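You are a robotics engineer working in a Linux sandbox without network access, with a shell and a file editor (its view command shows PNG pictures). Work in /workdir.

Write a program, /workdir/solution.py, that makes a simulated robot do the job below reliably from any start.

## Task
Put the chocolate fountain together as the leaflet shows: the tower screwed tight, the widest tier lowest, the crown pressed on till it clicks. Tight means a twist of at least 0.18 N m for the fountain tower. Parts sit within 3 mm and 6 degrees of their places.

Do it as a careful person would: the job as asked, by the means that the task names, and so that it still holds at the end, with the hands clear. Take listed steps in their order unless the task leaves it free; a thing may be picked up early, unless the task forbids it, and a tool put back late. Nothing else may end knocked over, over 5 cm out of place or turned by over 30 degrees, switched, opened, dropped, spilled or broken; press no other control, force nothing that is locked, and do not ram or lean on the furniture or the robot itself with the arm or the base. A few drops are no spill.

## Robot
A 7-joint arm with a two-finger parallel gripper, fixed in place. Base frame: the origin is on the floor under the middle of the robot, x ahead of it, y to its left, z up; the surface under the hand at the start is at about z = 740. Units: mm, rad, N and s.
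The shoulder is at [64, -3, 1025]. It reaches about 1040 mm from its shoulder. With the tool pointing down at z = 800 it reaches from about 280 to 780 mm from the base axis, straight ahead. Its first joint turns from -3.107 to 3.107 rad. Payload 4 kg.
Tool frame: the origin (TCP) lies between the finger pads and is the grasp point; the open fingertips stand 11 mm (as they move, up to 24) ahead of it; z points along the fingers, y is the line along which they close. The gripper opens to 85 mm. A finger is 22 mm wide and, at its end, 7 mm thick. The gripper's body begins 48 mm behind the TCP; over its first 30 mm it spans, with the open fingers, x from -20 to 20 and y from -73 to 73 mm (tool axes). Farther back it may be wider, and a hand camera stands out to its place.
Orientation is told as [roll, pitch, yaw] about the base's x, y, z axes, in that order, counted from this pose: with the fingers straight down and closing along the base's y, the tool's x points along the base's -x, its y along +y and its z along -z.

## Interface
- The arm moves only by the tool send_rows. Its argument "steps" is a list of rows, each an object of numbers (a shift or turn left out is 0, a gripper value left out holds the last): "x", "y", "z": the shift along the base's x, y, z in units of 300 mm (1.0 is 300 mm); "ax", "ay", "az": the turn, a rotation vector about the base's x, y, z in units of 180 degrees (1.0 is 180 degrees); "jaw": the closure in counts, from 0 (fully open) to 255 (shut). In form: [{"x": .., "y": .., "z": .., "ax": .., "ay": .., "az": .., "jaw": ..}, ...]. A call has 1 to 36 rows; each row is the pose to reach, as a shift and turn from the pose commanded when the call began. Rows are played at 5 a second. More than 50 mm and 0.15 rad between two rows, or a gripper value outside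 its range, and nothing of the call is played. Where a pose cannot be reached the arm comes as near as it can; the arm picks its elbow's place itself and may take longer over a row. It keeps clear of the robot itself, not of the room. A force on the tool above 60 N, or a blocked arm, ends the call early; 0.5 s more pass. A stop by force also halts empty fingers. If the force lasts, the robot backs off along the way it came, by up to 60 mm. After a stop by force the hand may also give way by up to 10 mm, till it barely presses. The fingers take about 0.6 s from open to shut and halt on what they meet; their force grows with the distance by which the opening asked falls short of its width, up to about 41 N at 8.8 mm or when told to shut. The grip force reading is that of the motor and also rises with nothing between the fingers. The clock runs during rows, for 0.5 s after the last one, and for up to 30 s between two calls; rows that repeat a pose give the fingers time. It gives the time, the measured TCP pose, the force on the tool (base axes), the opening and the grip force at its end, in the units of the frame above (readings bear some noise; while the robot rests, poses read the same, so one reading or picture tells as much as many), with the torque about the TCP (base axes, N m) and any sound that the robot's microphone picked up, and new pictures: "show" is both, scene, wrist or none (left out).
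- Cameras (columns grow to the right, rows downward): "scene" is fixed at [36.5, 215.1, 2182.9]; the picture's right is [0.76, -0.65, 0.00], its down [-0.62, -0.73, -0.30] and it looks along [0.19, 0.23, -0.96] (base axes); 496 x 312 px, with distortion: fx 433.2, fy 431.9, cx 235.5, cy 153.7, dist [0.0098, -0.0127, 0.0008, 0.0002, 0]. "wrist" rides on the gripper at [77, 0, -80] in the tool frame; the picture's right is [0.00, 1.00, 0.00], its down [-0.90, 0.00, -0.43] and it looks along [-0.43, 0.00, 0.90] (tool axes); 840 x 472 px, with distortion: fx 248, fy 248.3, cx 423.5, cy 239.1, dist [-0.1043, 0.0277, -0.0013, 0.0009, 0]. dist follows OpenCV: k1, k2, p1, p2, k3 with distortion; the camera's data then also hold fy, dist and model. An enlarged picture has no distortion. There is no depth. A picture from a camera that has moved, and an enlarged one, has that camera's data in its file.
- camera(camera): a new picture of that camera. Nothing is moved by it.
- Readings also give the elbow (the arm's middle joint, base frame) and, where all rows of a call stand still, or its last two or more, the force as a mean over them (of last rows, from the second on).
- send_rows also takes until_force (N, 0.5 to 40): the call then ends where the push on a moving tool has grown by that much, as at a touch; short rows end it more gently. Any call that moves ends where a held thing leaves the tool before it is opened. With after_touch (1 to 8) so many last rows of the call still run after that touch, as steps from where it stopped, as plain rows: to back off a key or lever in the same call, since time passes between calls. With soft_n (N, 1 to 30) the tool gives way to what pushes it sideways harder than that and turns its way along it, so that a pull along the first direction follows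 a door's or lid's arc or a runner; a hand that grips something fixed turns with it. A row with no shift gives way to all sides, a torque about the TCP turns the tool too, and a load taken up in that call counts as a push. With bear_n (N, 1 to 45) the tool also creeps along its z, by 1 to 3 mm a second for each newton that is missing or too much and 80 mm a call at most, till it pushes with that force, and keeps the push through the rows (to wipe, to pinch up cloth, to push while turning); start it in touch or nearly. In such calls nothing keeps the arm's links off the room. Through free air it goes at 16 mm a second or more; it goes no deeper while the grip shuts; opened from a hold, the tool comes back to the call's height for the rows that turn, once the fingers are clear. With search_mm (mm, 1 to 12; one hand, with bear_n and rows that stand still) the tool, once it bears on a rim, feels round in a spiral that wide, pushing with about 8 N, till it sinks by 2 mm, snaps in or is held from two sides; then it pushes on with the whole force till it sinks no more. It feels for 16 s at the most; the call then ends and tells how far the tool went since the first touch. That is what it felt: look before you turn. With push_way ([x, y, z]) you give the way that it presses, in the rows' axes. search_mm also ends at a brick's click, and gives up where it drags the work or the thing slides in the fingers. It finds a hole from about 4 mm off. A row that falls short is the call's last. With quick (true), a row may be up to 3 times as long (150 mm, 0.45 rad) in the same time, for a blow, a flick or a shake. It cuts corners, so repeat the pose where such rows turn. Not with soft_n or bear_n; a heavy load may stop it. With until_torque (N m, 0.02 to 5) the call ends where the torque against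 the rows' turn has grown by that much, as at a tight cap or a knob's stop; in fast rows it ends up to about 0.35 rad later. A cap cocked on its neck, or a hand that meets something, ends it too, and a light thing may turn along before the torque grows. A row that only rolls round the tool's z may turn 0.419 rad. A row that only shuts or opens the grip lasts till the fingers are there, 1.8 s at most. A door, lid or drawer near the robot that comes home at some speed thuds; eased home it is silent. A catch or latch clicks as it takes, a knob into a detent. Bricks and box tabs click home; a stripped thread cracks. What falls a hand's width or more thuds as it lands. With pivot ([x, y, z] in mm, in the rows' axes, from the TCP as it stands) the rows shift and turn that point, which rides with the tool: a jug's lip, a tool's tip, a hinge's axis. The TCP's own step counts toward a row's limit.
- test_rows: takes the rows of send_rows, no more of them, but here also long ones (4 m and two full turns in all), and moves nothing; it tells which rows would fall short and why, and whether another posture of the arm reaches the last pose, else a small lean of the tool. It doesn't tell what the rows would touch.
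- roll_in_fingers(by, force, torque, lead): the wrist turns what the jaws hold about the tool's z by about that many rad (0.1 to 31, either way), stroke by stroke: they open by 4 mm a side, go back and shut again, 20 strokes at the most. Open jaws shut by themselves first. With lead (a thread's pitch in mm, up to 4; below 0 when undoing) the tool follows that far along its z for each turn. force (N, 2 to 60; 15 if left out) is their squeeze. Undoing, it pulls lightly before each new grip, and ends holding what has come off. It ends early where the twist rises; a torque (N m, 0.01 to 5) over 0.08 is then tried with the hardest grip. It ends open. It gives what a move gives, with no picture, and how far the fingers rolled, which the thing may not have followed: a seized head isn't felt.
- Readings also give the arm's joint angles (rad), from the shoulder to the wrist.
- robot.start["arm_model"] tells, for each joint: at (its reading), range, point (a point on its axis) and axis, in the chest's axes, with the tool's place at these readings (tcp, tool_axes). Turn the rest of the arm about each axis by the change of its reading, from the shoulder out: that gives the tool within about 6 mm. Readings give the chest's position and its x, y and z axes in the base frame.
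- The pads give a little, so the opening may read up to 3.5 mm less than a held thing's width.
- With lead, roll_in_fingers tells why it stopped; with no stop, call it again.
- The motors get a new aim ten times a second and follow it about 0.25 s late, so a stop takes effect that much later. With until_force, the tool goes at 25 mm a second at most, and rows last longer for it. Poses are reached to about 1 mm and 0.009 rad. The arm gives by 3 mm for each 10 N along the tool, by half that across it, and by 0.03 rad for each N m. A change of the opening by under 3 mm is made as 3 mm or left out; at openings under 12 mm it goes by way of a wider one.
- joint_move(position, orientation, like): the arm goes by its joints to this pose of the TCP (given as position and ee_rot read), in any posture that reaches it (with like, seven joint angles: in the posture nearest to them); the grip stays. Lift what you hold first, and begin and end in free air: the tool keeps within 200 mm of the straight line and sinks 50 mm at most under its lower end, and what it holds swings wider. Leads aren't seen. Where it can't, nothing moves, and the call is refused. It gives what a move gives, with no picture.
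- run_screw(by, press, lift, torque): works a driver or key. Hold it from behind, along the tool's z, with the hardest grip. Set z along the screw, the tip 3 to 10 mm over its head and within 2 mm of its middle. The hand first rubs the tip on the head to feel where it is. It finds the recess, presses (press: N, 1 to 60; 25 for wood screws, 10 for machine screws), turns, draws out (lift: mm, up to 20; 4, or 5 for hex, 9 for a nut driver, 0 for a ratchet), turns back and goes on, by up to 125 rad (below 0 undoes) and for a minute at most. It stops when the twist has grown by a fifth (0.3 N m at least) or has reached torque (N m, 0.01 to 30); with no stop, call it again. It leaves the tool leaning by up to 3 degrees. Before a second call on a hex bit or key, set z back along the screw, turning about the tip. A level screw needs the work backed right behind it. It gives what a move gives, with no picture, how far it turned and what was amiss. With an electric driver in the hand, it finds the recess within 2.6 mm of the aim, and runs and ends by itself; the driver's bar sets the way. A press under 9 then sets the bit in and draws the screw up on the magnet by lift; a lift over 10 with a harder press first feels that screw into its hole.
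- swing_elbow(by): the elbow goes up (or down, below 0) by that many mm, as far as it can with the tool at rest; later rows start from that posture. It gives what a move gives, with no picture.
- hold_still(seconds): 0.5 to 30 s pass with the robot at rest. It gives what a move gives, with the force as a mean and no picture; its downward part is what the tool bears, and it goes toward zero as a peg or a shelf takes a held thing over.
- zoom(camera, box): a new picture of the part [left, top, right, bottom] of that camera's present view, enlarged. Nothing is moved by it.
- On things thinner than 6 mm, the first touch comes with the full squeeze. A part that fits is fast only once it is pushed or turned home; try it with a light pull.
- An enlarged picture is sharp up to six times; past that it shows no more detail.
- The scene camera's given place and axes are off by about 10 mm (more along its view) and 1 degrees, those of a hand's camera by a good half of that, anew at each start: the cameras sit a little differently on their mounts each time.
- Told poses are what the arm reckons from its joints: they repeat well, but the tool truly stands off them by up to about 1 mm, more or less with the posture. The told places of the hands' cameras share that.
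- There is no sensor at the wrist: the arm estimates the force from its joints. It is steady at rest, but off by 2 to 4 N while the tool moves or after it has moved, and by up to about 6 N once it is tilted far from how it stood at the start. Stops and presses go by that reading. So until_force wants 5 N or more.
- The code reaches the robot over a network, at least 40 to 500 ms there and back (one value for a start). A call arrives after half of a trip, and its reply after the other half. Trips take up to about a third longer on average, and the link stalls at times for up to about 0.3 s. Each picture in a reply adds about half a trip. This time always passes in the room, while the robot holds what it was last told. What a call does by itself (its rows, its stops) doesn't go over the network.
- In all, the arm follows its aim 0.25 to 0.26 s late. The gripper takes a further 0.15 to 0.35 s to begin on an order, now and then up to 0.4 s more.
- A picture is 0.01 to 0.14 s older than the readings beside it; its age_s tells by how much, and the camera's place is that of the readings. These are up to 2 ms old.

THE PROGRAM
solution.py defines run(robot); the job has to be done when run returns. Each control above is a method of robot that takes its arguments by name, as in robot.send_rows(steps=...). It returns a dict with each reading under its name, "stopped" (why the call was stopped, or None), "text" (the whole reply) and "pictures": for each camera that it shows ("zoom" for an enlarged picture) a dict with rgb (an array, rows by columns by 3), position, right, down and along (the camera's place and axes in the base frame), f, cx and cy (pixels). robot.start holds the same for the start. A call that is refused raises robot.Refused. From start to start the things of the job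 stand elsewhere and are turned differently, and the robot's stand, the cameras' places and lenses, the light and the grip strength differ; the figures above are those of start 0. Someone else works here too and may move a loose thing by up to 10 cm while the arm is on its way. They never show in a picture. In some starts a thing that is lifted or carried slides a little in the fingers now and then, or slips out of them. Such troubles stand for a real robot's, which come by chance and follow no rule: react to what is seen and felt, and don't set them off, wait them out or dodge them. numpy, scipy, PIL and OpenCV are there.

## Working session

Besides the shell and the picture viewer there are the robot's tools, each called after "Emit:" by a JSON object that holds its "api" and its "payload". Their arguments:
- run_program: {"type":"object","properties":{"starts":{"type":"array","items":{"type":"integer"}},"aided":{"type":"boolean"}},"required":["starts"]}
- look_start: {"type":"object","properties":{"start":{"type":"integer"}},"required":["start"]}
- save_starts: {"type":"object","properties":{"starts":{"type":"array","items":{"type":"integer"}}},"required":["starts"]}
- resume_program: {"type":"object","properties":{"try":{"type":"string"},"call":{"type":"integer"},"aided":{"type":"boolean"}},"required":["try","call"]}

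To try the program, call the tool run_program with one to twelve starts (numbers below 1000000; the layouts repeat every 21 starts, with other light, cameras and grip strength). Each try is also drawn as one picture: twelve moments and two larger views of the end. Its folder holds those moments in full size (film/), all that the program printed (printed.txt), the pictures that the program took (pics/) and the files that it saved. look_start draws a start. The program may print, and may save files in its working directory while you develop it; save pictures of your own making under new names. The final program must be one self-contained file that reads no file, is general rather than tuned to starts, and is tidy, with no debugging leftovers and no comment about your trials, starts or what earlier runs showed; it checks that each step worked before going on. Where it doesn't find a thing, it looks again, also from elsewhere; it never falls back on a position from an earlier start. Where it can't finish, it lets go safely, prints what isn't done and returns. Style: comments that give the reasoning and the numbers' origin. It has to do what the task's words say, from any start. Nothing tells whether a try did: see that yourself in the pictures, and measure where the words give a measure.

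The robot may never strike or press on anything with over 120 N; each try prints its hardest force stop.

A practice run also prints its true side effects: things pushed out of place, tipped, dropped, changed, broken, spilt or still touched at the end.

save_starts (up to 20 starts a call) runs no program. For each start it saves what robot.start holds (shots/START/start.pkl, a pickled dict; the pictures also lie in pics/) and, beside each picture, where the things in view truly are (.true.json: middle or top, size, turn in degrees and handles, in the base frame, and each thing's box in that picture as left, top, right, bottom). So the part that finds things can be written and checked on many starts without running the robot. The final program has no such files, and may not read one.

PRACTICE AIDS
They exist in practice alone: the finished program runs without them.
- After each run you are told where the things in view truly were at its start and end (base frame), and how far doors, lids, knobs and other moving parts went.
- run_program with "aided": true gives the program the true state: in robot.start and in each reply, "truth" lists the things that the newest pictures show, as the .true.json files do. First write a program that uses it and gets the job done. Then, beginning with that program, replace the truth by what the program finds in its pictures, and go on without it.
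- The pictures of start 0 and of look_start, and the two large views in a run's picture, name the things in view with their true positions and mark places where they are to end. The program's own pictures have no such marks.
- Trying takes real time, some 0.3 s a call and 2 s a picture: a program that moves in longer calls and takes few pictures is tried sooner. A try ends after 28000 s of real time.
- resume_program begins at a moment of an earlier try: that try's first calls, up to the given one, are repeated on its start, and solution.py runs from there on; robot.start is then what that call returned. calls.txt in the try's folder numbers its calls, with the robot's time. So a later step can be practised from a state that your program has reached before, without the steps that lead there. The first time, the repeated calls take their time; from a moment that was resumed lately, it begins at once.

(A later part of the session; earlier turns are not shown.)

Emit:
{"api": "run_program", "payload": {"starts": [2,8,13,14,15,16,1,3,4,5,6,10], "aided": true}}

```text
start 2: the program ran to its end; ended at 1174 s after 598 calls; force stops 0; side effects: none; picture: runs/031_start2/film.png
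truly, at the start (base frame, mm): fountain motor middle [291.0, 476.0, 806.0], turned -131.0 degrees; fountain bowl middle [164.0, 754.0, 773.0], turned -45.0 degrees; sealing ring middle [313.0, 683.0, 763.0], turned -45.0 degrees; spiral auger middle [570.0, 418.0, 853.0], turned -45.0 degrees; widest tier middle [134.0, 562.0, 770.0], turned -45.0 degrees; spacer sleeve middle [462.0, 144.0, 763.0], turned -138.0 degrees; wide tier middle [582.0, 224.0, 769.0], turned 59.0 degrees; spacer sleeve middle [688.0, 396.0, 758.0], turned -171.0 degrees; narrow tier middle [-51.0, 679.0, 766.0], turned -40.0 degrees; spacer sleeve middle [440.0, 540.0, 763.0], turned -79.0 degrees; narrowest tier middle [708.0, 293.0, 763.0], turned 53.0 degrees; fountain tower middle [360.0, 587.0, 772.0], turned -176.0 degrees; fountain crown middle [413.0, 277.0, 766.0], turned -179.0 degrees
truly, at the end (base frame, mm): fountain motor middle [291.0, 476.0, 806.0], turned -132.0 degrees; fountain bowl middle [291.0, 477.0, 858.0], turned -23.0 degrees; spiral auger middle [291.0, 476.0, 961.0], turned -34.0 degrees; widest tier middle [290.0, 476.0, 887.0], turned -67.0 degrees; wide tier middle [290.0, 477.0, 928.0], turned 120.0 degrees; narrow tier middle [291.0, 477.0, 969.0], turned -85.0 degrees; narrowest tier middle [290.0, 476.0, 1010.0], turned 73.0 degrees; fountain tower middle [291.0, 476.0, 943.0], turned 126.0 degrees; fountain crown middle [291.0, 476.0, 1042.0], turned -141.0 degrees; fountain board middle [323.0, 503.0, 766.0], turned -45.0 degrees
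Setback: the sealing ring is not seen to sit right.
Setback: the tower has moved.
Setback: the widest tier is not in the fingers.
The fountain is together.

start 8: the program ran to its end; ended at 1005 s after 492 calls; force stops 0; side effects: none; picture: runs/031_start8/film.png
truly, at the start (base frame, mm): fountain motor middle [308.0, 487.0, 806.0], turned -45.0 degrees; fountain bowl middle [163.0, 752.0, 773.0], turned -45.0 degrees; sealing ring middle [312.0, 681.0, 763.0], turned -45.0 degrees; spiral auger middle [570.0, 416.0, 853.0], turned -45.0 degrees; widest tier middle [134.0, 559.0, 770.0], turned -45.0 degrees; spacer sleeve middle [525.0, 442.0, 763.0], turned -138.0 degrees; wide tier middle [413.0, 242.0, 769.0], turned -23.0 degrees; spacer sleeve middle [612.0, 474.0, 758.0], turned 117.0 degrees; narrow tier middle [-51.0, 705.0, 766.0], turned -12.0 degrees; spacer sleeve middle [593.0, 233.0, 763.0], turned 42.0 degrees; narrowest tier middle [502.0, 113.0, 764.0], turned 54.0 degrees; fountain tower middle [734.0, 303.0, 760.0], turned -50.0 degrees; fountain crown middle [497.0, 527.0, 766.0], turned 178.0 degrees; fountain board middle [322.0, 501.0, 766.0], turned -45.0 degrees
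truly, at the end (base frame, mm): fountain motor middle [308.0, 487.0, 806.0], turned -45.0 degrees; fountain bowl middle [308.0, 487.0, 858.0], turned -27.0 degrees; spiral auger middle [307.0, 485.0, 961.0], turned 34.0 degrees; widest tier middle [309.0, 487.0, 887.0], turned -55.0 degrees; wide tier middle [308.0, 486.0, 928.0], turned 0.0 degrees; narrow tier middle [308.0, 485.0, 969.0], turned -52.0 degrees; narrowest tier middle [308.0, 487.0, 1010.0], turned 78.0 degrees; fountain tower middle [308.0, 487.0, 943.0], turned 68.0 degrees; fountain crown middle [308.0, 487.0, 1042.0], turned -175.0 degrees; fountain board middle [322.0, 501.0, 766.0], turned -45.0 degrees
The fountain is together.

start 13: the program ran to its end; ended at 909 s after 477 calls; force stops 0; side effects: none; picture: runs/031_start13/film.png
truly, at the start (base frame, mm): fountain motor middle [314.0, 392.0, 806.0], turned 46.0 degrees; fountain bowl middle [126.0, 632.0, 773.0], turned -43.0 degrees; sealing ring middle [276.0, 565.0, 763.0], turned -43.0 degrees; spiral auger middle [542.0, 307.0, 853.0], turned -43.0 degrees; widest tier middle [102.0, 439.0, 770.0], turned -43.0 degrees; spacer sleeve middle [516.0, 260.0, 763.0], turned 136.0 degrees; wide tier middle [287.0, 204.0, 769.0], turned -126.0 degrees; spacer sleeve middle [501.0, 29.0, 763.0], turned -149.0 degrees; narrow tier middle [-66.0, 523.0, 768.0], turned 52.0 degrees; spacer sleeve middle [437.0, 302.0, 763.0], turned -26.0 degrees; narrowest tier middle [434.0, 92.0, 767.0], turned -43.0 degrees; fountain tower middle [625.0, 253.0, 769.0], turned 132.0 degrees; fountain crown middle [593.0, 109.0, 763.0], turned -92.0 degrees; fountain board middle [292.0, 385.0, 766.0], turned -43.0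 degrees
truly, at the end (base frame, mm): fountain motor middle [314.0, 392.0, 806.0], turned 46.0 degrees; fountain bowl middle [313.0, 392.0, 858.0], turned -45.0 degrees; spiral auger middle [312.0, 392.0, 961.0], turned -32.0 degrees; widest tier middle [313.0, 392.0, 887.0], turned -42.0 degrees; wide tier middle [313.0, 391.0, 928.0], turned -165.0 degrees; narrow tier middle [313.0, 392.0, 969.0], turned 3.0 degrees; narrowest tier middle [314.0, 392.0, 1010.0], turned 2.0 degrees; fountain tower middle [314.0, 392.0, 943.0], turned 161.0 degrees; fountain crown middle [314.0, 392.0, 1042.0], turned 97.0 degrees; fountain board middle [292.0, 385.0, 766.0], turned -43.0 degrees
The fountain is together.

start 14: the program ran to its end; ended at 967 s after 483 calls; force stops 0; side effects: none; picture: runs/031_start14/film.png
truly, at the start (base frame, mm): fountain motor middle [183.0, 463.0, 806.0], turned -45.0 degrees; fountain bowl middle [38.0, 728.0, 773.0], turned -45.0 degrees; sealing ring middle [187.0, 658.0, 763.0], turned -45.0 degrees; spiral auger middle [445.0, 393.0, 853.0], turned -45.0 degrees; widest tier middle [9.0, 536.0, 770.0], turned -45.0 degrees; spacer sleeve middle [272.0, 563.0, 763.0], turned 106.0 degrees; wide tier middle [251.0, 283.0, 769.0], turned -45.0 degrees; spacer sleeve middle [144.0, 332.0, 763.0], turned -153.0 degrees; narrow tier middle [-189.0, 657.0, 764.0], turned -143.0 degrees; spacer sleeve middle [392.0, 120.0, 763.0], turned -84.0 degrees; narrowest tier middle [332.0, 181.0, 767.0], turned -45.0 degrees; fountain tower middle [481.0, 203.0, 770.0], turned -107.0 degrees; fountain crown middle [376.0, 409.0, 766.0], turned -52.0 degrees
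truly, at the end (base frame, mm): fountain motor middle [184.0, 463.0, 806.0], turned -45.0 degrees; fountain bowl middle [184.0, 464.0, 858.0], turned -16.0 degrees; spiral auger middle [182.0, 465.0, 961.0], turned -45.0 degrees; widest tier middle [184.0, 463.0, 887.0], turned 15.0 degrees; wide tier middle [184.0, 462.0, 928.0], turned -75.0 degrees; narrow tier middle [184.0, 463.0, 969.0], turned -150.0 degrees; narrowest tier middle [184.0, 462.0, 1010.0], turned 5.0 degrees; fountain tower middle [184.0, 463.0, 943.0], turned -50.0 degrees; fountain crown middle [184.0, 463.0, 1042.0], turned 4.0 degrees; fountain board middle [198.0, 477.0, 766.0], turned -45.0 degrees
The fountain is together.

start 15: the program ran to its end; ended at 987 s after 468 calls; force stops 0; side effects: none; picture: runs/031_start15/film.png
truly, at the start (base frame, mm): fountain motor middle [342.0, 441.0, 806.0], turned -45.0 degrees; fountain bowl middle [199.0, 708.0, 773.0], turned -45.0 degrees; sealing ring middle [347.0, 636.0, 763.0], turned -45.0 degrees; spiral auger middle [603.0, 369.0, 853.0], turned -45.0 degrees; widest tier middle [168.0, 515.0, 770.0], turned -45.0 degrees; spacer sleeve middle [711.0, 363.0, 757.0], turned 87.0 degrees; wide tier middle [469.0, 326.0, 769.0], turned 162.0 degrees; spacer sleeve middle [586.0, 479.0, 759.0], turned 61.0 degrees; narrow tier middle [0.0, 609.0, 768.0], turned 97.0 degrees; spacer sleeve middle [642.0, 425.0, 759.0], turned 125.0 degrees; narrowest tier middle [431.0, 174.0, 767.0], turned 149.0 degrees; fountain tower middle [691.0, 259.0, 769.0], turned -167.0 degrees; fountain crown middle [554.0, 92.0, 766.0], turned -131.0 degrees
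truly, at the end (base frame, mm): fountain motor middle [342.0, 442.0, 806.0], turned -46.0 degrees; fountain bowl middle [343.0, 441.0, 858.0], turned -56.0 degrees; spiral auger middle [342.0, 441.0, 961.0], turned -35.0 degrees; widest tier middle [342.0, 442.0, 887.0], turned -56.0 degrees; wide tier middle [342.0, 442.0, 928.0], turned 172.0 degrees; narrow tier middle [342.0, 441.0, 969.0], turned 59.0 degrees; narrowest tier middle [342.0, 442.0, 1010.0], turned -175.0 degrees; fountain tower middle [342.0, 442.0, 943.0], turned -83.0 degrees; fountain crown middle [342.0, 442.0, 1042.0], turned -121.0 degrees; fountain board middle [356.0, 455.0, 766.0], turned -45.0 degrees
The fountain is together.

start 16: the program ran to its end; ended at 1001 s after 494 calls; force stops 0; side effects: none; picture: runs/031_start16/film.png
truly, at the start (base frame, mm): fountain motor middle [273.0, 522.0, 806.0], turned -45.0 degrees; fountain bowl middle [128.0, 787.0, 773.0], turned -45.0 degrees; sealing ring middle [276.0, 716.0, 763.0], turned -45.0 degrees; spiral auger middle [534.0, 451.0, 853.0], turned -45.0 degrees; widest tier middle [98.0, 595.0, 770.0], turned -45.0 degrees; spacer sleeve middle [617.0, 354.0, 763.0], turned 155.0 degrees; wide tier middle [431.0, 306.0, 769.0], turned 142.0 degrees; spacer sleeve middle [481.0, 412.0, 763.0], turned 149.0 degrees; narrow tier middle [-21.0, 688.0, 768.0], turned -45.0 degrees; spacer sleeve middle [522.0, 526.0, 763.0], turned -95.0 degrees; narrowest tier middle [550.0, 248.0, 767.0], turned 92.0 degrees; fountain tower middle [363.0, 663.0, 769.0], turned 93.0 degrees; fountain crown middle [418.0, 554.0, 766.0], turned -46.0 degrees; fountain board middle [287.0, 536.0, 766.0], turned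 -45.0 degrees
truly, at the end (base frame, mm): fountain motor middle [273.0, 522.0, 806.0], turned -45.0 degrees; fountain bowl middle [272.0, 522.0, 858.0], turned -27.0 degrees; spiral auger middle [272.0, 522.0, 961.0], turned 94.0 degrees; widest tier middle [273.0, 522.0, 887.0], turned -65.0 degrees; wide tier middle [273.0, 522.0, 928.0], turned 153.0 degrees; narrow tier middle [273.0, 522.0, 969.0], turned -63.0 degrees; narrowest tier middle [273.0, 521.0, 1010.0], turned 104.0 degrees; fountain tower middle [273.0, 522.0, 943.0], turned -12.0 degrees; fountain crown middle [273.0, 522.0, 1042.0], turned -56.0 degrees; fountain board middle [287.0, 536.0, 766.0], turned -45.0 degrees
The fountain is together.

start 1: the program ran to its end; ended at 1023 s after 510 calls; force stops 0; side effects: none; picture: runs/031_start1/film.png
truly, at the start (base frame, mm): fountain motor middle [220.0, 472.0, 806.0], turned 143.0 degrees; fountain bowl middle [125.0, 779.0, 773.0], turned -45.0 degrees; sealing ring middle [273.0, 708.0, 763.0], turned -45.0 degrees; spiral auger middle [530.0, 441.0, 853.0], turned -45.0 degrees; widest tier middle [94.0, 587.0, 770.0], turned -45.0 degrees; spacer sleeve middle [370.0, 505.0, 763.0], turned 128.0 degrees; wide tier middle [338.0, 267.0, 769.0], turned -56.0 degrees; spacer sleeve middle [569.0, 230.0, 758.0], turned -20.0 degrees; narrow tier middle [-51.0, 684.0, 768.0], turned -133.0 degrees; spacer sleeve middle [591.0, 423.0, 763.0], turned 151.0 degrees; narrowest tier middle [463.0, 204.0, 767.0], turned 152.0 degrees; fountain tower middle [454.0, 448.0, 772.0], turned -63.0 degrees; fountain crown middle [680.0, 359.0, 762.0], turned 37.0 degrees
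truly, at the end (base frame, mm): fountain motor middle [220.0, 473.0, 806.0], turned 143.0 degrees; fountain bowl middle [221.0, 473.0, 858.0], turned -5.0 degrees; spiral auger middle [220.0, 473.0, 961.0], turned -5.0 degrees; widest tier middle [221.0, 472.0, 887.0], turned 46.0 degrees; wide tier middle [221.0, 473.0, 928.0], turned 85.0 degrees; narrow tier middle [221.0, 473.0, 969.0], turned -144.0 degrees; narrowest tier middle [220.0, 473.0, 1010.0], turned -64.0 degrees; fountain tower middle [220.0, 473.0, 943.0], turned -76.0 degrees; fountain crown middle [220.0, 473.0, 1042.0], turned -169.0 degrees; fountain board middle [283.0, 527.0, 766.0], turned -45.0 degrees
The fountain is together.

start 3: the program ran to its end; ended at 1010 s after 546 calls; force stops 0; side effects: none; picture: runs/031_start3/film.png
truly, at the start (base frame, mm): fountain motor middle [283.0, 304.0, 806.0], turned 136.0 degrees; fountain bowl middle [199.0, 646.0, 773.0], turned -45.0 degrees; sealing ring middle [347.0, 575.0, 763.0], turned -45.0 degrees; spiral auger middle [605.0, 310.0, 853.0], turned -45.0 degrees; widest tier middle [169.0, 453.0, 770.0], turned -45.0 degrees; spacer sleeve middle [698.0, 150.0, 758.0], turned 98.0 degrees; wide tier middle [460.0, 250.0, 769.0], turned -126.0 degrees; spacer sleeve middle [405.0, 407.0, 763.0], turned 2.0 degrees; narrow tier middle [50.0, 547.0, 768.0], turned -45.0 degrees; spacer sleeve middle [758.0, 241.0, 758.0], turned 34.0 degrees; narrowest tier middle [535.0, 120.0, 767.0], turned 141.0 degrees; fountain tower middle [332.0, 442.0, 772.0], turned -157.0 degrees; fountain crown middle [629.0, 192.0, 766.0], turned 129.0 degrees; fountain board middle [358.0, 395.0, 766.0], turned -45.0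 degrees
truly, at the end (base frame, mm): fountain motor middle [283.0, 304.0, 806.0], turned 136.0 degrees; fountain bowl middle [284.0, 305.0, 858.0], turned -6.0 degrees; spiral auger middle [282.0, 303.0, 961.0], turned -12.0 degrees; widest tier middle [282.0, 304.0, 887.0], turned -100.0 degrees; wide tier middle [283.0, 305.0, 928.0], turned -83.0 degrees; narrow tier middle [282.0, 305.0, 969.0], turned -106.0 degrees; narrowest tier middle [282.0, 305.0, 1010.0], turned -177.0 degrees; fountain tower middle [283.0, 304.0, 943.0], turned -121.0 degrees; fountain crown middle [283.0, 304.0, 1042.0], turned 168.0 degrees; fountain board middle [358.0, 395.0, 766.0], turned -45.0 degrees
Setback: the tower has moved.
Setback: the widest tier is not in the fingers.
Setback: the arm fell short on its way (the held thing left the tool; the commanded pose is now the measured one).
The fountain is together.

start 4: the program ran to its end; ended at 1286 s after 642 calls; force stops 0; side effects: none; picture: runs/031_start4/film.png
truly, at the start (base frame, mm): fountain motor middle [420.0, 306.0, 806.0], turned -44.0 degrees; fountain bowl middle [270.0, 568.0, 773.0], turned -44.0 degrees; sealing ring middle [420.0, 500.0, 763.0], turned -44.0 degrees; spiral auger middle [683.0, 240.0, 853.0], turned -44.0 degrees; widest tier middle [189.0, 391.0, 770.0], turned -129.0 degrees; spacer sleeve middle [772.0, 222.0, 763.0], turned 86.0 degrees; wide tier middle [468.0, 102.0, 769.0], turned 31.0 degrees; spacer sleeve middle [346.0, 199.0, 763.0], turned 62.0 degrees; narrow tier middle [53.0, 474.0, 765.0], turned 41.0 degrees; spacer sleeve middle [678.0, 10.0, 763.0], turned 150.0 degrees; narrowest tier middle [574.0, 26.0, 767.0], turned -44.0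 degrees; fountain tower middle [575.0, 214.0, 772.0], turned 82.0 degrees; fountain crown middle [735.0, 101.0, 766.0], turned -178.0 degrees; fountain board middle [434.0, 320.0, 766.0], turned -44.0 degrees
truly, at the end (base frame, mm): fountain motor middle [420.0, 306.0, 806.0], turned -44.0 degrees; fountain bowl middle [421.0, 306.0, 858.0], turned -47.0 degrees; spiral auger middle [420.0, 307.0, 961.0], turned -45.0 degrees; widest tier middle [420.0, 306.0, 887.0], turned -178.0 degrees; wide tier middle [420.0, 306.0, 928.0], turned 52.0 degrees; narrow tier middle [420.0, 305.0, 969.0], turned -25.0 degrees; narrowest tier middle [420.0, 306.0, 1010.0], turned -22.0 degrees; fountain tower middle [420.0, 306.0, 943.0], turned -115.0 degrees; fountain crown middle [420.0, 306.0, 1042.0], turned -127.0 degrees; fountain board middle [434.0, 320.0, 766.0], turned -44.0 degrees
Setback: the bowl lies askew in the fingers.
Setback: the arm fell short on its way (the held thing left the tool; the commanded pose is now the measured one).
Setback: the sealing ring is not to be seen.
Setback: the arm fell short on its way (the held thing left the tool; the commanded pose is now the measured one).
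Setback: the spacer sleeve is no longer where it was.
Setback: the spacer sleeve is no longer where it was.
Setback: the spacer sleeve is no longer where it was.
Setback: there is no room to grip the spacer sleeve.
The fountain is together.

start 5: the program ran to its end; ended at 901 s after 475 calls; force stops 0; side effects: none; picture: runs/031_start5/film.png
truly, at the start (base frame, mm): fountain motor middle [241.0, 421.0, 806.0], turned -45.0 degrees; fountain bowl middle [96.0, 686.0, 773.0], turned -45.0 degrees; sealing ring middle [244.0, 615.0, 763.0], turned -45.0 degrees; spiral auger middle [502.0, 350.0, 853.0], turned -45.0 degrees; widest tier middle [66.0, 494.0, 770.0], turned -45.0 degrees; spacer sleeve middle [396.0, 529.0, 763.0], turned -146.0 degrees; wide tier middle [332.0, 210.0, 769.0], turned -73.0 degrees; spacer sleeve middle [169.0, 321.0, 763.0], turned -152.0 degrees; narrow tier middle [-96.0, 627.0, 768.0], turned -63.0 degrees; spacer sleeve middle [551.0, 191.0, 763.0], turned -51.0 degrees; narrowest tier middle [416.0, 96.0, 767.0], turned -112.0 degrees; fountain tower middle [189.0, 559.0, 772.0], turned -7.0 degrees; fountain crown middle [593.0, 326.0, 766.0], turned 31.0 degrees
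truly, at the end (base frame, mm): fountain motor middle [240.0, 420.0, 806.0], turned -47.0 degrees; fountain bowl middle [241.0, 420.0, 858.0], turned -16.0 degrees; spiral auger middle [240.0, 418.0, 961.0], turned -16.0 degrees; widest tier middle [239.0, 420.0, 887.0], turned 95.0 degrees; wide tier middle [240.0, 420.0, 928.0], turned -117.0 degrees; narrow tier middle [240.0, 420.0, 969.0], turned -83.0 degrees; narrowest tier middle [240.0, 419.0, 1010.0], turned -52.0 degrees; fountain tower middle [240.0, 420.0, 943.0], turned -53.0 degrees; fountain crown middle [240.0, 420.0, 1042.0], turned 34.0 degrees; fountain board middle [255.0, 435.0, 766.0], turned -45.0 degrees
The fountain is together.

start 6: the program ran to its end; ended at 917 s after 486 calls; force stops 0; side effects: none; picture: runs/031_start6/film.png
truly, at the start (base frame, mm): fountain motor middle [282.0, 509.0, 806.0], turned -46.0 degrees; fountain bowl middle [140.0, 776.0, 773.0], turned -46.0 degrees; sealing ring middle [288.0, 704.0, 763.0], turned -46.0 degrees; spiral auger middle [543.0, 435.0, 853.0], turned -46.0 degrees; widest tier middle [108.0, 584.0, 770.0], turned -46.0 degrees; spacer sleeve middle [591.0, 483.0, 758.0], turned -8.0 degrees; wide tier middle [347.0, 328.0, 769.0], turned -46.0 degrees; spacer sleeve middle [516.0, 164.0, 759.0], turned -62.0 degrees; narrow tier middle [-19.0, 720.0, 768.0], turned -133.0 degrees; spacer sleeve middle [611.0, 314.0, 763.0], turned -145.0 degrees; narrowest tier middle [401.0, 185.0, 767.0], turned -133.0 degrees; fountain tower middle [511.0, 540.0, 769.0], turned 20.0 degrees; fountain crown middle [636.0, 413.0, 766.0], turned -75.0 degrees
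truly, at the end (base frame, mm): fountain motor middle [283.0, 509.0, 806.0], turned -47.0 degrees; fountain bowl middle [283.0, 509.0, 858.0], turned -25.0 degrees; spiral auger middle [283.0, 511.0, 961.0], turned -37.0 degrees; widest tier middle [284.0, 509.0, 887.0], turned -65.0 degrees; wide tier middle [284.0, 509.0, 928.0], turned -45.0 degrees; narrow tier middle [284.0, 509.0, 969.0], turned -152.0 degrees; narrowest tier middle [283.0, 509.0, 1010.0], turned -59.0 degrees; fountain tower middle [283.0, 509.0, 943.0], turned -70.0 degrees; fountain crown middle [283.0, 509.0, 1042.0], turned -50.0 degrees; fountain board middle [296.0, 523.0, 766.0], turned -46.0 degrees
Setback: there is no clear way for the arm.
The fountain is together.

start 10: the program ran to its end; ended at 1191 s after 536 calls; force stops 0; side effects: none; picture: runs/031_start10/film.png
truly, at the start (base frame, mm): fountain motor middle [238.0, 486.0, 806.0], turned -45.0 degrees; fountain bowl middle [93.0, 752.0, 773.0], turned -45.0 degrees; sealing ring middle [241.0, 681.0, 763.0], turned -45.0 degrees; spiral auger middle [499.0, 416.0, 853.0], turned -45.0 degrees; widest tier middle [63.0, 559.0, 770.0], turned -45.0 degrees; spacer sleeve middle [363.0, 554.0, 763.0], turned 25.0 degrees; wide tier middle [555.0, 252.0, 769.0], turned -158.0 degrees; spacer sleeve middle [385.0, 439.0, 763.0], turned -103.0 degrees; narrow tier middle [-74.0, 636.0, 768.0], turned 45.0 degrees; spacer sleeve middle [484.0, 152.0, 759.0], turned -44.0 degrees; narrowest tier middle [386.0, 204.0, 767.0], turned -45.0 degrees; fountain tower middle [460.0, 359.0, 772.0], turned 72.0 degrees; fountain crown middle [625.0, 397.0, 760.0], turned 28.0 degrees; fountain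 board middle [252.0, 501.0, 766.0], turned -45.0 degrees
truly, at the end (base frame, mm): fountain motor middle [238.0, 487.0, 806.0], turned -45.0 degrees; fountain bowl middle [238.0, 486.0, 858.0], turned -16.0 degrees; spiral auger middle [237.0, 485.0, 961.0], turned 99.0 degrees; widest tier middle [238.0, 486.0, 887.0], turned 16.0 degrees; wide tier middle [237.0, 486.0, 928.0], turned -38.0 degrees; narrow tier middle [237.0, 487.0, 969.0], turned 30.0 degrees; narrowest tier middle [238.0, 487.0, 1010.0], turned -2.0 degrees; fountain tower middle [238.0, 487.0, 943.0], turned -125.0 degrees; fountain crown middle [238.0, 487.0, 1042.0], turned 95.0 degrees; fountain board middle [252.0, 501.0, 766.0], turned -45.0 degrees
Setback: the narrowest tier is no longer where it was.
The fountain is together.
```

```bash
cd /workdir; ls; ls runs | tail -30; wc -l src/*.py; cat my/build.py
```

```text
my
pics
runs
shots
solution.py
src
start0
025_start8
025_start9
026_start0
027_start0
028_start11
028_start12
028_start13
028_start14
028_start15
028_start16
028_start17
028_start18
028_start19
028_start2
028_start7
028_start8
029_start8
030_start8
031_start1
031_start10
031_start13
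031_start14
031_start15
031_start16
031_start2
031_start3
031_start4
031_start5
031_start6
031_start8
   252 src/10_shapes.py
   240 src/20_vision.py
   284 src/30_finding.py
   191 src/40_arm.py
   256 src/50_planning.py
   154 src/60_scout.py
   457 src/70_job.py
  1834 total
import glob,sys
s=''.join(open(f).read() for f in sorted(glob.glob('/workdir/src/*.py')))
if 'final' in sys.argv: s=''.join(l for l in s.splitlines(True) if '# DEV' not in l)
else:
    s+=open('/workdir/my/devtail.py').read()
    for a in sys.argv[1:]: s+='\n'+open(a).read()
compile(s,'solution.py','exec'); open('/workdir/solution.py','w').write(s); print(len(s.splitlines()),'lines')
```

```bash
cd /workdir; cat src/10_shapes.py src/20_vision.py
```

```text
"""Puts the chocolate fountain together in the leaflet's order.

Every part is a body of revolution, so one model does for all of them: its cross-section.
The wrist camera finds a part by fitting that model to the edges in enlarged pictures, and a
planner picks a grip and a way that keep the hand clear of all else.  Each part is looked at
just before it is gripped, measured again in the fingers, and checked in its seat.
Units are mm, rad and N; places are in the base frame unless a name says otherwise.
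"""
import itertools
from collections import namedtuple

import cv2
import numpy as np
from scipy.optimize import least_squares
from scipy.sparse.csgraph import dijkstra
from scipy.spatial.transform import Rotation

UP = np.array([0.0, 0.0, 1.0])
TABLE_Z = 740.0                     # told with the task
BOARD_Z = TABLE_Z + 12.0            # the parts are laid out on a board 800 x 340 x 12
BOARD_HALF = np.array([400.0, 170.0])
TABLE_HALF = np.array([458.0, 270.0])       # about the table's size, as deep as parts may have rolled
WALL_GAP = 15.0                             # a wall may rise beyond the table's end; felt at 18 mm
STAND_OFF = 60.0                            # a part is looked at from this far before it is gripped


class Trouble(Exception):
    """A step went wrong in a way that a fresh look and another try may mend."""


class NoWay(Trouble):
    """There is no safe way to a pose; the arm is still in free air."""


class Moved(Trouble):
    """A part is seen a little off its place, and its grip has to be planned anew."""


def unit(v):
    v = np.asarray(v, float)
    return v / np.maximum(np.linalg.norm(v, axis=-1, keepdims=True), 1e-12)


def turn(rotvec):
    return Rotation.from_rotvec(rotvec).as_matrix()


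def angle(a, b):
    return float(np.arccos(np.clip(np.dot(a, b), -1, 1)))


def heading(azimuth):
    return np.stack([np.cos(azimuth), np.sin(azimuth), np.zeros_like(azimuth)], -1)


def turn_onto(a, b):
    """The least turn that takes direction a to direction b."""
    n = np.cross(a, b)
    return turn(angle(a, b) * (unit(n) if np.linalg.norm(n) > 1e-9 else across(a)[0]))


def across(axis):
    """Two unit vectors square to the axis and to each other."""
    e = unit(np.cross(axis, [1.0, 0, 0] if abs(axis[0]) < 0.9 else [0, 1.0, 0]))
    return e, np.cross(axis, e)


# ------------------------------------------------------------------------------- the parts

NEAR = 110        # distances to a part are told up to here: the wrist's radius and a margin
WALL = 100


class Shape:
    """A body of revolution.  section: its (radius, height) corners, outside upward;
    rims: the corners that show as sharp circles; walls: the sides that show an outline; marks: the
    edges (a rim, or WALL + a wall) that tell it from its like, or one of its ends from the other."""

    def __init__(self, name, colour, section, rims, walls, marks=()):
        self.name, self.colour, self.marks = name, colour, marks or rims[:1]
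        self.section = np.array(section, float)
        self.rims, self.walls = rims, walls
        self.radius, self.height = self.section.max(0)
        self.size = np.hypot(self.radius, self.height / 2)
        # Signed distance to the section on a 1 mm grid, for clearances.
        r, z = np.meshgrid(np.arange(0, self.radius + NEAR + 1), np.arange(-NEAR, self.height + NEAR + 1), indexing='ij')
        p = np.stack([r, z], -1)[:, :, None]
        a, d = self.section, np.roll(self.section, -1, 0) - self.section
        t = np.clip(((p - a) * d).sum(-1) / (d * d).sum(-1), 0, 1)
        gaps = np.linalg.norm(p - a - t[..., None] * d, axis=-1)
        gaps[..., (a[:, 0] == 0) & (d[:, 0] == 0)] = np.inf       # the axis is no surface
        s = (p[..., 1] + 1e-3 - a[:, 1]) / np.where(d[:, 1] == 0, 1e-9, d[:, 1])
        inside = ((s > 0) & (s <= 1) & (a[:, 0] + s * d[:, 0] > p[..., 0] + 1e-3)).sum(-1) % 2
        self.field = (gaps.min(-1) * (1 - 2 * inside)).astype(np.float32)


def tier_shape(name, radius, height):
    """A domed skirt under a collar; the bore and the collar are alike on all tiers."""
    neck = height - 14.5
    return Shape(name, 'grey',
                 [(radius, 0), (0.55 * radius + 11, 0.62 * neck), (22.2, neck), (22.2, height), (18.7, height),
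                  (17.5, height - 1.3), (17.5, height - 17.3), (21, height - 18), (radius - 2.5, 0)],
                 rims=[0, 2, 3, 5, 6], walls=[2])


# The sections were measured in enlarged pictures of the parts, to about 0.3 mm.
MOTOR = Shape('motor', 'red',
              [(77.5, 0), (77.7, 16), (67.8, 77.8), (60, 82), (12, 85), (12, 105), (10, 108.3), (0, 108.3), (0, 0)],
              rims=[1, 2, 5, 6], walls=[1, 4])
BOWL = Shape('bowl', 'grey', [(66, 0), (92, 42), (89.5, 42), (63.4, 4.2), (12.4, 4), (12.5, 0)],
             rims=[1, 3, 4, 5], walls=[0])
RING = Shape('sealing ring', 'blue', [(24, 0), (24, 6), (14, 6), (12.5, 4.8), (12.5, 1.2), (14, 0)],
             rims=[1, 0, 3, 4], walls=[])
TOWER = Shape('tower', 'grey',
              [(23.1, 0), (21.1, 40), (17, 40), (17, 190), (15.55, 193), (13.85, 193), (13.85, 0)],
              rims=[0, 1, 2, 4, 5, 6], walls=[0, 2], marks=[0, 1, WALL])
AUGER = Shape('auger', 'grey',
              [(5, 0), (11, 8), (11, 160), (5, 163), (7, 168), (7, 201), (6, 202), (0, 202), (0, 0)],
              rims=[5], walls=[1, 4], marks=[5, WALL + 4])
SLEEVE = Shape('spacer sleeve', 'dark', [(21, 0), (21, 22), (17.5, 22), (17.5, 0)],
               rims=[0, 1, 2, 3], walls=[0], marks=[1, WALL])
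CROWN = Shape('crown', 'red',
              [(21.4, 0), (21.4, 12), (29, 28), (26, 28), (13.5, 12.2), (16.8, 12), (16.8, 1.3), (18, 0)],
              rims=[2, 0, 3, 4, 6], walls=[0, 1])
TIERS = [tier_shape('widest tier', 68, 36), tier_shape('wide tier', 57, 34),
         tier_shape('narrow tier', 46, 32), tier_shape('narrowest tier', 35, 30)]
# What is built onto the board: a cup for the auger, a peg, and a stand for the ring.
HOLDER = Shape('holder', None, [(22, 0), (22, 40), (12.5, 40), (12.5, 0)], rims=[0, 1, 2], walls=[0])
PEG = Shape('peg', None, [(11, 0), (11, 30), (0, 30), (0, 0)], rims=[0, 1], walls=[0])
STAND = Shape('stand', None, [(18, 0), (18, 8), (11, 8), (11, 14), (0, 14), (0, 0)], rims=[3], walls=[])
FIXTURES = {HOLDER: (234, 115), PEG: (149, 114), STAND: (-136, 120)}      # in the board's own frame


class Body(namedtuple('Body', 'shape foot axis')):
    """A shape at a place: foot is the middle of its lower end, axis points to its upper end."""

    def at(self, height):
        return self.foot + height * self.axis

    @property
    def middle(self):
        return self.at(self.shape.height / 2)

    @property
    def top(self):
        return self.at(self.shape.height)

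    def moved(self, p, R):
        """From the tool's frame to the base frame, with the tool at (p, R)."""
        return Body(self.shape, p + R @ self.foot, R @ self.axis)

    def seen_from(self, p, R):
        """From the base frame to the frame of a tool at (p, R)."""
        return Body(self.shape, (self.foot - p) @ R, self.axis @ R)

    def lowest(self):
        r, z = self.shape.section.T
        return self.foot[2] + (z * self.axis[2] - r * np.hypot(*self.axis[:2])).min()

    def distance(self, points):
        """Signed distance from the points to the surface, told up to NEAR."""
        d = points - self.foot
        z = d @ self.axis
        r = np.sqrt(np.maximum((d * d).sum(-1) - z * z, 0))
        field = self.shape.field
        return field[np.minimum(r + 0.5, len(field) - 1).astype(int),
                     np.clip(z + NEAR + 0.5, 0, field.shape[1] - 1).astype(int)]

    def skin(self, spacing=9.0):
        """Points that cover the surface."""
        e, f = across(self.axis)
        points = []
        for a, b in zip(self.shape.section, np.roll(self.shape.section, -1, 0)):
            for r, z in np.linspace(a, b, int(np.linalg.norm(b - a) / spacing) + 1, endpoint=False):
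                t = np.linspace(0, 2 * np.pi, int(2 * np.pi * r / spacing) + 1, endpoint=False)
                points.append(self.at(z) + r * (np.outer(np.cos(t), e) + np.outer(np.sin(t), f)))
        return np.vstack(points)

    def hides(self, points, eye):
        """Which points have this body between them and the eye: rays against its cones."""
        o, d = points - self.foot, unit(eye - points)
        oz, dz = (o @ self.axis)[:, None], (d @ self.axis)[:, None]
        r0, z0 = self.shape.section.T
        dr, dh = (np.roll(self.shape.section, -1, 0) - self.shape.section).T
        dh = np.where(dh == 0, 1e-3, dh)
        m, n = r0 + dr / dh * (oz - z0), dr / dh * dz
        a = 1 - dz * dz - n * n
        b = (o * d).sum(1)[:, None] - oz * dz - m * n
        disc = b * b - a * ((o * o).sum(1)[:, None] - oz * oz - m * m)
        hit = np.zeros(a.shape, bool)
        for sign in (-1, 1):
            t = (sign * np.sqrt(np.maximum(disc, 0)) - b) / np.where(np.abs(a) < 1e-12, 1e-12, a)
            part = (oz + t * dz - z0) / dh
            hit |= (disc > 1e-6) & (t > 1.0) & (part >= 0) & (part <= 1)
        return hit.any(1)

    def outline(self, eye, count=48):
        """The edges that face the eye: points, their tangents and which edge each is on."""
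        section, d = self.shape.section, eye - self.foot
        eye_z = d @ self.axis
        eye_r = np.linalg.norm(d - eye_z * self.axis)
        e = unit(d - eye_z * self.axis) if eye_r > 1e-6 else across(self.axis)[0]
        f = np.cross(self.axis, e)
        spacing = 2 * np.pi * max(self.shape.radius, self.shape.height / 4) / count
        points, tangents, lifts, labels = [], [], [], []
        for i in self.shape.rims:
            r, z = section[i]
            t = np.linspace(0, 2 * np.pi, max(int(2 * np.pi * r / spacing), count // 2), endpoint=False)
            out = np.outer(np.cos(t), e) + np.outer(np.sin(t), f)
            points.append(self.at(z) + r * out)
            tangents.append(np.cross(self.axis, out))
            lifts.append(0 * out)
            labels += [i] * len(t)
        for i in self.shape.walls:
            (r0, z0), (r1, z1) = section[i], section[i + 1]
            cos = (r0 + (r1 - r0) / (z1 - z0) * (eye_z - z0)) / max(eye_r, 1e-6)
            if abs(cos) > 0.97:
                continue
            n = max(int((z1 - z0) / spacing), 3)
            s = (np.arange(n)[:, None] + 0.5) / n
            for sign in (-1, 1):
                out = cos * e + sign * np.sqrt(1 - cos * cos) * f
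                a, b = self.at(z0) + r0 * out, self.at(z1) + r1 * out
                points.append(a + s * (b - a))
                tangents.append(np.tile(unit(b - a), (n, 1)))
                lifts.append(np.tile(0.05 * out, (n, 1)))      # lest a wall hide its own outline
                labels += [WALL + i] * n
        points, tangents, lifts = np.vstack(points), np.vstack(tangents), np.vstack(lifts)
        seen = ~self.hides(points + lifts, eye)
        return points[seen], tangents[seen], np.array(labels)[seen]


# -------------------------------------------------------------------------------- the hand

CAMERA_AT = np.array([77.0, 0.0, -80.0])                       # told with the task
CAMERA_AXES = unit([[0, 1, 0], [-0.902, 0, -0.432], [-0.432, 0, 0.902]])   # right, down, along


def tip_ahead(gap):
    """The fingertips swing on 57 mm links: 11 mm ahead of the TCP when open, 24 when shut."""
    return 11 + 0.93 * (np.sqrt(57.2 ** 2 - (gap / 2 - 4.9) ** 2) - 43.1)


def finger_boxes(gap):
    """(low, high) corners in the tool frame of what the wrist camera sees of the hand."""
    tip, y = tip_ahead(gap), gap / 2
    boxes = [([-20, -42, -100], [20, 42, -54])]
    for x, y0, y1, z0, z1 in ((11, y + 0.5, y + 7, tip - 38, tip - 0.5), (11, y + 0.5, y + 12, tip - 45, tip - 6),
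                              (19, y + 2, y + 14, tip - 56, tip - 43), (19, 8 + y / 2, y + 14, tip - 90, tip - 56),
                              (13, y + 8, y + 33, tip - 62, tip - 40), (13, y + 20, y + 44, tip - 95, tip - 54)):
        boxes += [([-x, y0, z0], [x, y1, z1]), ([-x, -y1, z0], [x, -y0, z1])]
    return np.array(boxes, float)


# ------------------------------------------------------------------- pictures and fitting

class View:
    """An enlarged picture (these have no distortion).  For the wrist camera it also holds the
    tool's pose and the error of the camera's mount: a shift and a turn in the tool's axes."""

    def __init__(self, picture, tool=None, gap=85.0, mount=None):
        self.rgb, self.tool, self.gap = picture['rgb'], tool, gap
        self.told_eye = np.array(picture['position'], float)
        self.told_axes = Rotation.from_matrix([picture[k] for k in ('right', 'down', 'along')]).as_matrix()
        self.f, self.centre = picture['f'], np.array([picture['cx'], picture['cy']])
        self.mount = np.zeros(6) if mount is None else mount
        # Logarithms make an edge count alike in light and in shade.
        self.log = cv2.GaussianBlur(np.log(self.rgb.astype(np.float32) + 24), (0, 0), 1.0)
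        self.edge_cache = {}
        self.held = None       # a part in the fingers, which hides others
        self.berth = 1.5       # mm round the fingers that count as hidden too

    @classmethod
    def planned(cls, p, R, gap, mount=None):
        """A blank view, at a third of the size, that tells what the camera would see from a pose."""
        right, down, along = CAMERA_AXES @ R.T
        return cls(dict(rgb=np.zeros((148, 280, 3)), position=p + R @ CAMERA_AT, right=right, down=down, along=along,
                        f=83.0, cx=140.0, cy=74.0), (p, R), gap, mount)

    @property
    def eye(self):
        return self.told_eye if self.tool is None else self.told_eye + self.tool[1] @ self.mount[:3]

    @property
    def axes(self):
        return self.told_axes if self.tool is None else self.told_axes @ turn(self.tool[1] @ self.mount[3:]).T

    def pixel(self, points):
        c = (points - self.eye) @ self.axes.T
        return self.centre + self.f * c[..., :2] / np.maximum(c[..., 2:], 1.0)

    def ray(self, pixel):
        xy = (np.asarray(pixel, float) - self.centre) / self.f
        return unit(np.concatenate([xy, np.ones_like(xy[..., :1])], -1) @ self.axes)

    def on_level(self, pixel, z):
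        ray = self.ray(pixel)
        return self.eye + ray * (z - self.eye[2]) / np.minimum(ray[..., 2:], -0.05)

    def scale(self, point):
        """Pixels per mm at that point."""
        return self.f / max((point - self.eye) @ self.axes[2], 30.0)

    def shows(self, points, border=4):
        """Which points are inside the picture and not behind the fingers."""
        uv = self.pixel(points)
        seen = ((uv > border) & (uv < np.array(self.rgb.shape[1::-1]) - 1 - border)).all(-1)
        seen &= (points - self.eye) @ self.axes[2] > 20
        if self.tool is not None:
            p, R = self.tool
            eye, d = (self.eye - p) @ R, (points - self.eye) @ R
            boxes = finger_boxes(self.gap) + np.array([[-self.berth], [self.berth]])
            t = (boxes - eye)[None] / np.where(np.abs(d) < 1e-9, 1e-9, d)[:, None, None]
            near, far = t.min(2).max(-1), t.max(2).min(-1)
            seen &= ~((near < far) & (near < 1) & (far > 0)).any(1)
        return seen

    def edges_of(self, body, others=(), count=48):
        """The body's edges in this picture: points, pixels, normals and edge labels."""
        points, tangents, labels = body.outline(self.eye, count)
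        seen = self.shows(points)
        for other in [*others, self.held]:
            if other is not None and seen.any():
                seen[seen] = ~other.hides(points[seen], self.eye)
        points, tangents = points[seen], tangents[seen]
        uv = self.pixel(points)
        t = unit(self.pixel(points + 0.1 * tangents) - uv)
        return points, uv, t[:, ::-1] * [-1, 1], labels[seen]

    def find_steps(self, uv, normals, reach):
        """Offset and strength of the best colour step along each normal, within reach pixels."""
        s = np.arange(-reach - 1, reach + 2)
        line = uv[:, None] + normals[:, None] * s[:, None]
        aside = normals[:, None, ::-1] * [-1, 1]
        colour = sum(cv2.remap(self.log, (line + k * aside).astype(np.float32), None, cv2.INTER_LINEAR,
                               borderMode=cv2.BORDER_REPLICATE) for k in (-2, 0, 2)) / 3
        step = np.linalg.norm(colour[:, 2:] - colour[:, :-2], axis=2)
        a, b, c = step[:, :-2], step[:, 1:-1], step[:, 2:]
        merit = np.sqrt(b) * ((b >= a) & (b >= c)) * np.exp(-0.5 * (s[2:-2] / (0.6 * reach)) ** 2)
        i, j = np.arange(len(uv)), merit.argmax(1)
        a, b, c = a[i, j], b[i, j], c[i, j]
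        offset = s[2:-2][j] + np.clip(0.5 * (a - c) / np.minimum(a - 2 * b + c, -1e-6), -1, 1)
        return offset, np.where(merit[i, j] > 0, b, 0)

    def edge_maps(self, shrink):
        """For eight directions: how much more the colour changes across than along."""
        if shrink not in self.edge_cache:
            small = cv2.resize(self.log, None, fx=1 / shrink, fy=1 / shrink, interpolation=cv2.INTER_AREA)
            gx, gy = cv2.Sobel(small, -1, 1, 0) / 4, cv2.Sobel(small, -1, 0, 1) / 4
            rise = [np.linalg.norm(gx * np.cos(t) + gy * np.sin(t), axis=2) for t in np.arange(8) * np.pi / 8]
            maps = [np.maximum(rise[k] - rise[(k + 4) % 8], 0) for k in range(8)]
            self.edge_cache[shrink] = np.array([cv2.GaussianBlur(m / (m + 0.15), (0, 0), 0.7) for m in maps],
                                               np.float32)
        return self.edge_cache[shrink]


def slide(body, view, reach, others=(), level=True):
    """Shifts the body by up to reach mm to where its edges match the picture best; it keeps its
    height if level, else its distance.  Gives the match (0..1) and the shifted body."""
    scale = view.scale(body.middle)
    shrink = int(np.clip(round(scale * max(0.8, body.shape.size / 70)), 1, 8))
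    maps = view.edge_maps(shrink)
    _, uv, normals, _ = view.edges_of(body, others)
    if len(uv) < 12:
        return 0.0, body
    n = int(reach * scale / shrink) + 1
    bins = np.round(np.arctan2(normals[:, 1], normals[:, 0]) * 8 / np.pi).astype(int) % 8
    total = np.zeros((2 * n + 1, 2 * n + 1), np.float32)
    for (x, y), k in zip(np.round((uv + 0.5) / shrink - 0.5).astype(int), bins):
        x0, y0 = max(x - n, 0), max(y - n, 0)
        patch = maps[k, y0:y + n + 1, x0:x + n + 1]
        total[y0 - y + n:y0 - y + n + patch.shape[0], x0 - x + n:x0 - x + n + patch.shape[1]] += patch
    y, x = np.unravel_index(total.argmax(), total.shape)
    pixel = view.pixel(body.middle) + shrink * np.array([x - n, y - n])
    middle = (view.on_level(pixel, body.middle[2]) if level
              else view.eye + view.ray(pixel) * np.linalg.norm(body.middle - view.eye))
    return float(total.max()) / len(uv), body._replace(foot=body.foot + middle - body.middle)


POSE_JITTER, AIM_JITTER = 0.4, 0.002     # mm and rad; poses are told to about 1 mm at worst


class Fit(namedtuple('Fit', 'body match marks shown weight')):
    """match: the share of the edges in view that was found; marks: that of the marks alone; shown: the
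    share of the outline that the best view shows; weight: the inverse covariance of place and lean."""

    @property
    def merit(self):
        """How sure it is that this very part is there: a few edges, or those that it shares with
        its like, may match by chance."""
        return min(self.match, (self.match + 2 * self.marks) / 3) * min(2 * self.shown, 1)


def fit(start, views, others=(), slack=(30.0, 30.0, 30.0), lean=0.5, axes=np.eye(3), guess=None):
    """Draws the body's edges onto those in the views by Gauss-Newton steps.  It may leave its
    place by about slack (mm, along the columns of axes) and its axis by about lean (rad)."""
    body = guess or start
    prior = np.zeros((6, 6))
    prior[:3, :3] = axes @ np.diag(1 / np.square(slack)) @ axes.T
    prior[3:, 3:] = axes @ np.diag(np.ones(3) / np.square(lean)) @ axes.T
    jitter = [np.zeros(2) for _ in views]      # pixels: the arm's told pose is a little off in each view
    for within in (3.0, 3.0, 1.8, 1.8, 1.2, 1.0, 0.8, 0.8, 0.8):      # mm
        weight, pull, found, follow = np.zeros((6, 6)), np.zeros(6), {}, {}
        for k, view in enumerate(views):
            points, uv, normals, labels = view.edges_of(body, others, 72)
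            if len(uv) < 8:
                continue
            scale = view.scale(body.middle)
            pixels = max(int(within * scale), 2) + 1
            offset, strength = view.find_steps(uv + jitter[k], normals, pixels)
            c = (points - view.eye) @ view.axes.T
            grad = view.f / c[:, 2:] * np.c_[normals, -(normals * c[:, :2]).sum(1) / c[:, 2]] @ view.axes
            J = np.c_[grad, np.cross(points - body.middle, grad)]
            # An edge point is good to about a pixel, and neighbours share their errors.
            w = 0.3 * strength / (strength + 0.1) / (1 + (offset / (0.3 * pixels)) ** 2) / max(1, scale / 4) ** 2
            weight += J.T @ (J * w[:, None])
            pull += J.T @ (w * offset)
            if len(views) > 1:
                stiff = 1 / ((POSE_JITTER * scale) ** 2 + (AIM_JITTER * view.f) ** 2)
                mixed = J.T @ (normals * w[:, None])
                give = np.linalg.inv(normals.T @ (normals * w[:, None]) + stiff * np.eye(2))
                own = normals.T @ (w * offset) - stiff * jitter[k]
                weight -= mixed @ give @ mixed.T
                pull -= mixed @ give @ own
                follow[k] = give @ own, give @ mixed.T
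            tolerance = max(1.0, 0.4 * scale)
            found[view] = np.clip(strength / 0.06 - 0.3, 0, 1) * np.exp(-0.5 * (offset / tolerance) ** 2), labels
        if not found:
            return Fit(start, 0.0, 0.0, 0.0, weight)
        drift = np.r_[body.middle - start.middle, np.cross(start.axis, body.axis)]
        spin = np.r_[0, 0, 0, body.axis]                        # turning about the axis shows nothing
        step = np.linalg.solve(weight + prior + 1e9 * np.outer(spin, spin), pull - prior @ drift)
        for k, (own, shared) in follow.items():
            jitter[k] += own - shared @ step
        axis = turn(step[3:]) @ body.axis
        body = Body(body.shape, body.middle + step[:3] - axis * body.shape.height / 2, axis)
    view = max(found, key=lambda v: len(found[v][0]))
    shown = len(found[view][0]) / len(body.outline(view.eye, 72)[0])
    found, labels = np.hstack(list(found.values()))
    marks = np.isin(labels, body.shape.marks)
    return Fit(body, found.mean(), found[marks].mean() if marks.sum() > 3 else found.mean(), shown, weight)


def best_fit(start, views, others, slack, lean, axes=np.eye(3), tries=16):
    """Gleams on steel and edges that run side by side can catch a fit; so it is begun from several
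    poses, drawn round the expected one and round the best so far."""
    draw = np.random.default_rng(0).standard_normal

    def merit(seen):
        drift = np.r_[(seen.body.middle - start.middle) @ axes / slack, np.cross(start.axis, seen.body.axis) @ axes / lean]
        return seen.match - 0.01 * drift @ drift

    best = fit(start, views, others, slack, lean, axes)
    for k in range(tries):
        if best.match > 0.9:
            break
        base, spread = (best.body, 0.5) if k % 2 else (start, min(k / 4, 1))
        axis = turn(spread * axes @ (draw(3) * lean)) @ base.axis
        guess = Body(base.shape, base.middle + spread * axes @ (draw(3) * slack) - axis * base.shape.height / 2, axis)
        guess = slide(guess, views[k // 2 % len(views)], 2 * max(slack), others, level=False)[1]
        best = max(best, fit(start, views, others, slack, lean, axes, guess), key=merit)
    return best


def calibrate(motor, views):
    """Finds the error of the wrist camera's mount from views of the motor out of several
    directions: with the right mount they all put it at one place on the board.  Sets the mount,
    which the views share, and gives the motor and by how much the views still disagree."""
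    mount, misfit = views[0].mount, np.inf
    for reach in (25, 8, 2):
        sightings = []
        for view in views:
            tries = [slide(motor._replace(foot=motor.foot + d * view.axes[2]), view, reach, level=False)
                     for d in np.linspace(-reach, reach, 9)]
            seen = fit(max(tries, key=lambda t: t[0])[1], [view], lean=0.01)
            if seen.match > 0.5:
                spread = np.linalg.inv(seen.weight[:3, :3] + 1e-3 * np.eye(3)) + 0.3 ** 2 * np.eye(3)
                sightings.append((view, view.axes @ (seen.body.middle - view.eye),
                                  np.linalg.cholesky(np.linalg.inv(view.axes @ spread @ view.axes.T)).T))
        if len(sightings) < (2 if reach > 2 else 4):
            return motor, np.inf

        def errors(x):
            mount[:] = x[:6]
            middle = np.r_[x[6:], motor.middle[2]]
            return np.concatenate([w @ (view.axes @ (middle - view.eye) - c) for view, c, w in sightings]
                                  + [x[:3] / 8, x[3:6] / 0.012])       # the told errors of the mount

        x = least_squares(errors, np.r_[mount, motor.foot[:2]], x_scale=[1, 1, 1, .003, .003, .003, 1, 1]).x
        misfit = np.abs(errors(x)[:-6]).max()
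        motor = motor._replace(foot=np.r_[x[6:], motor.foot[2]])
    return motor, misfit
```

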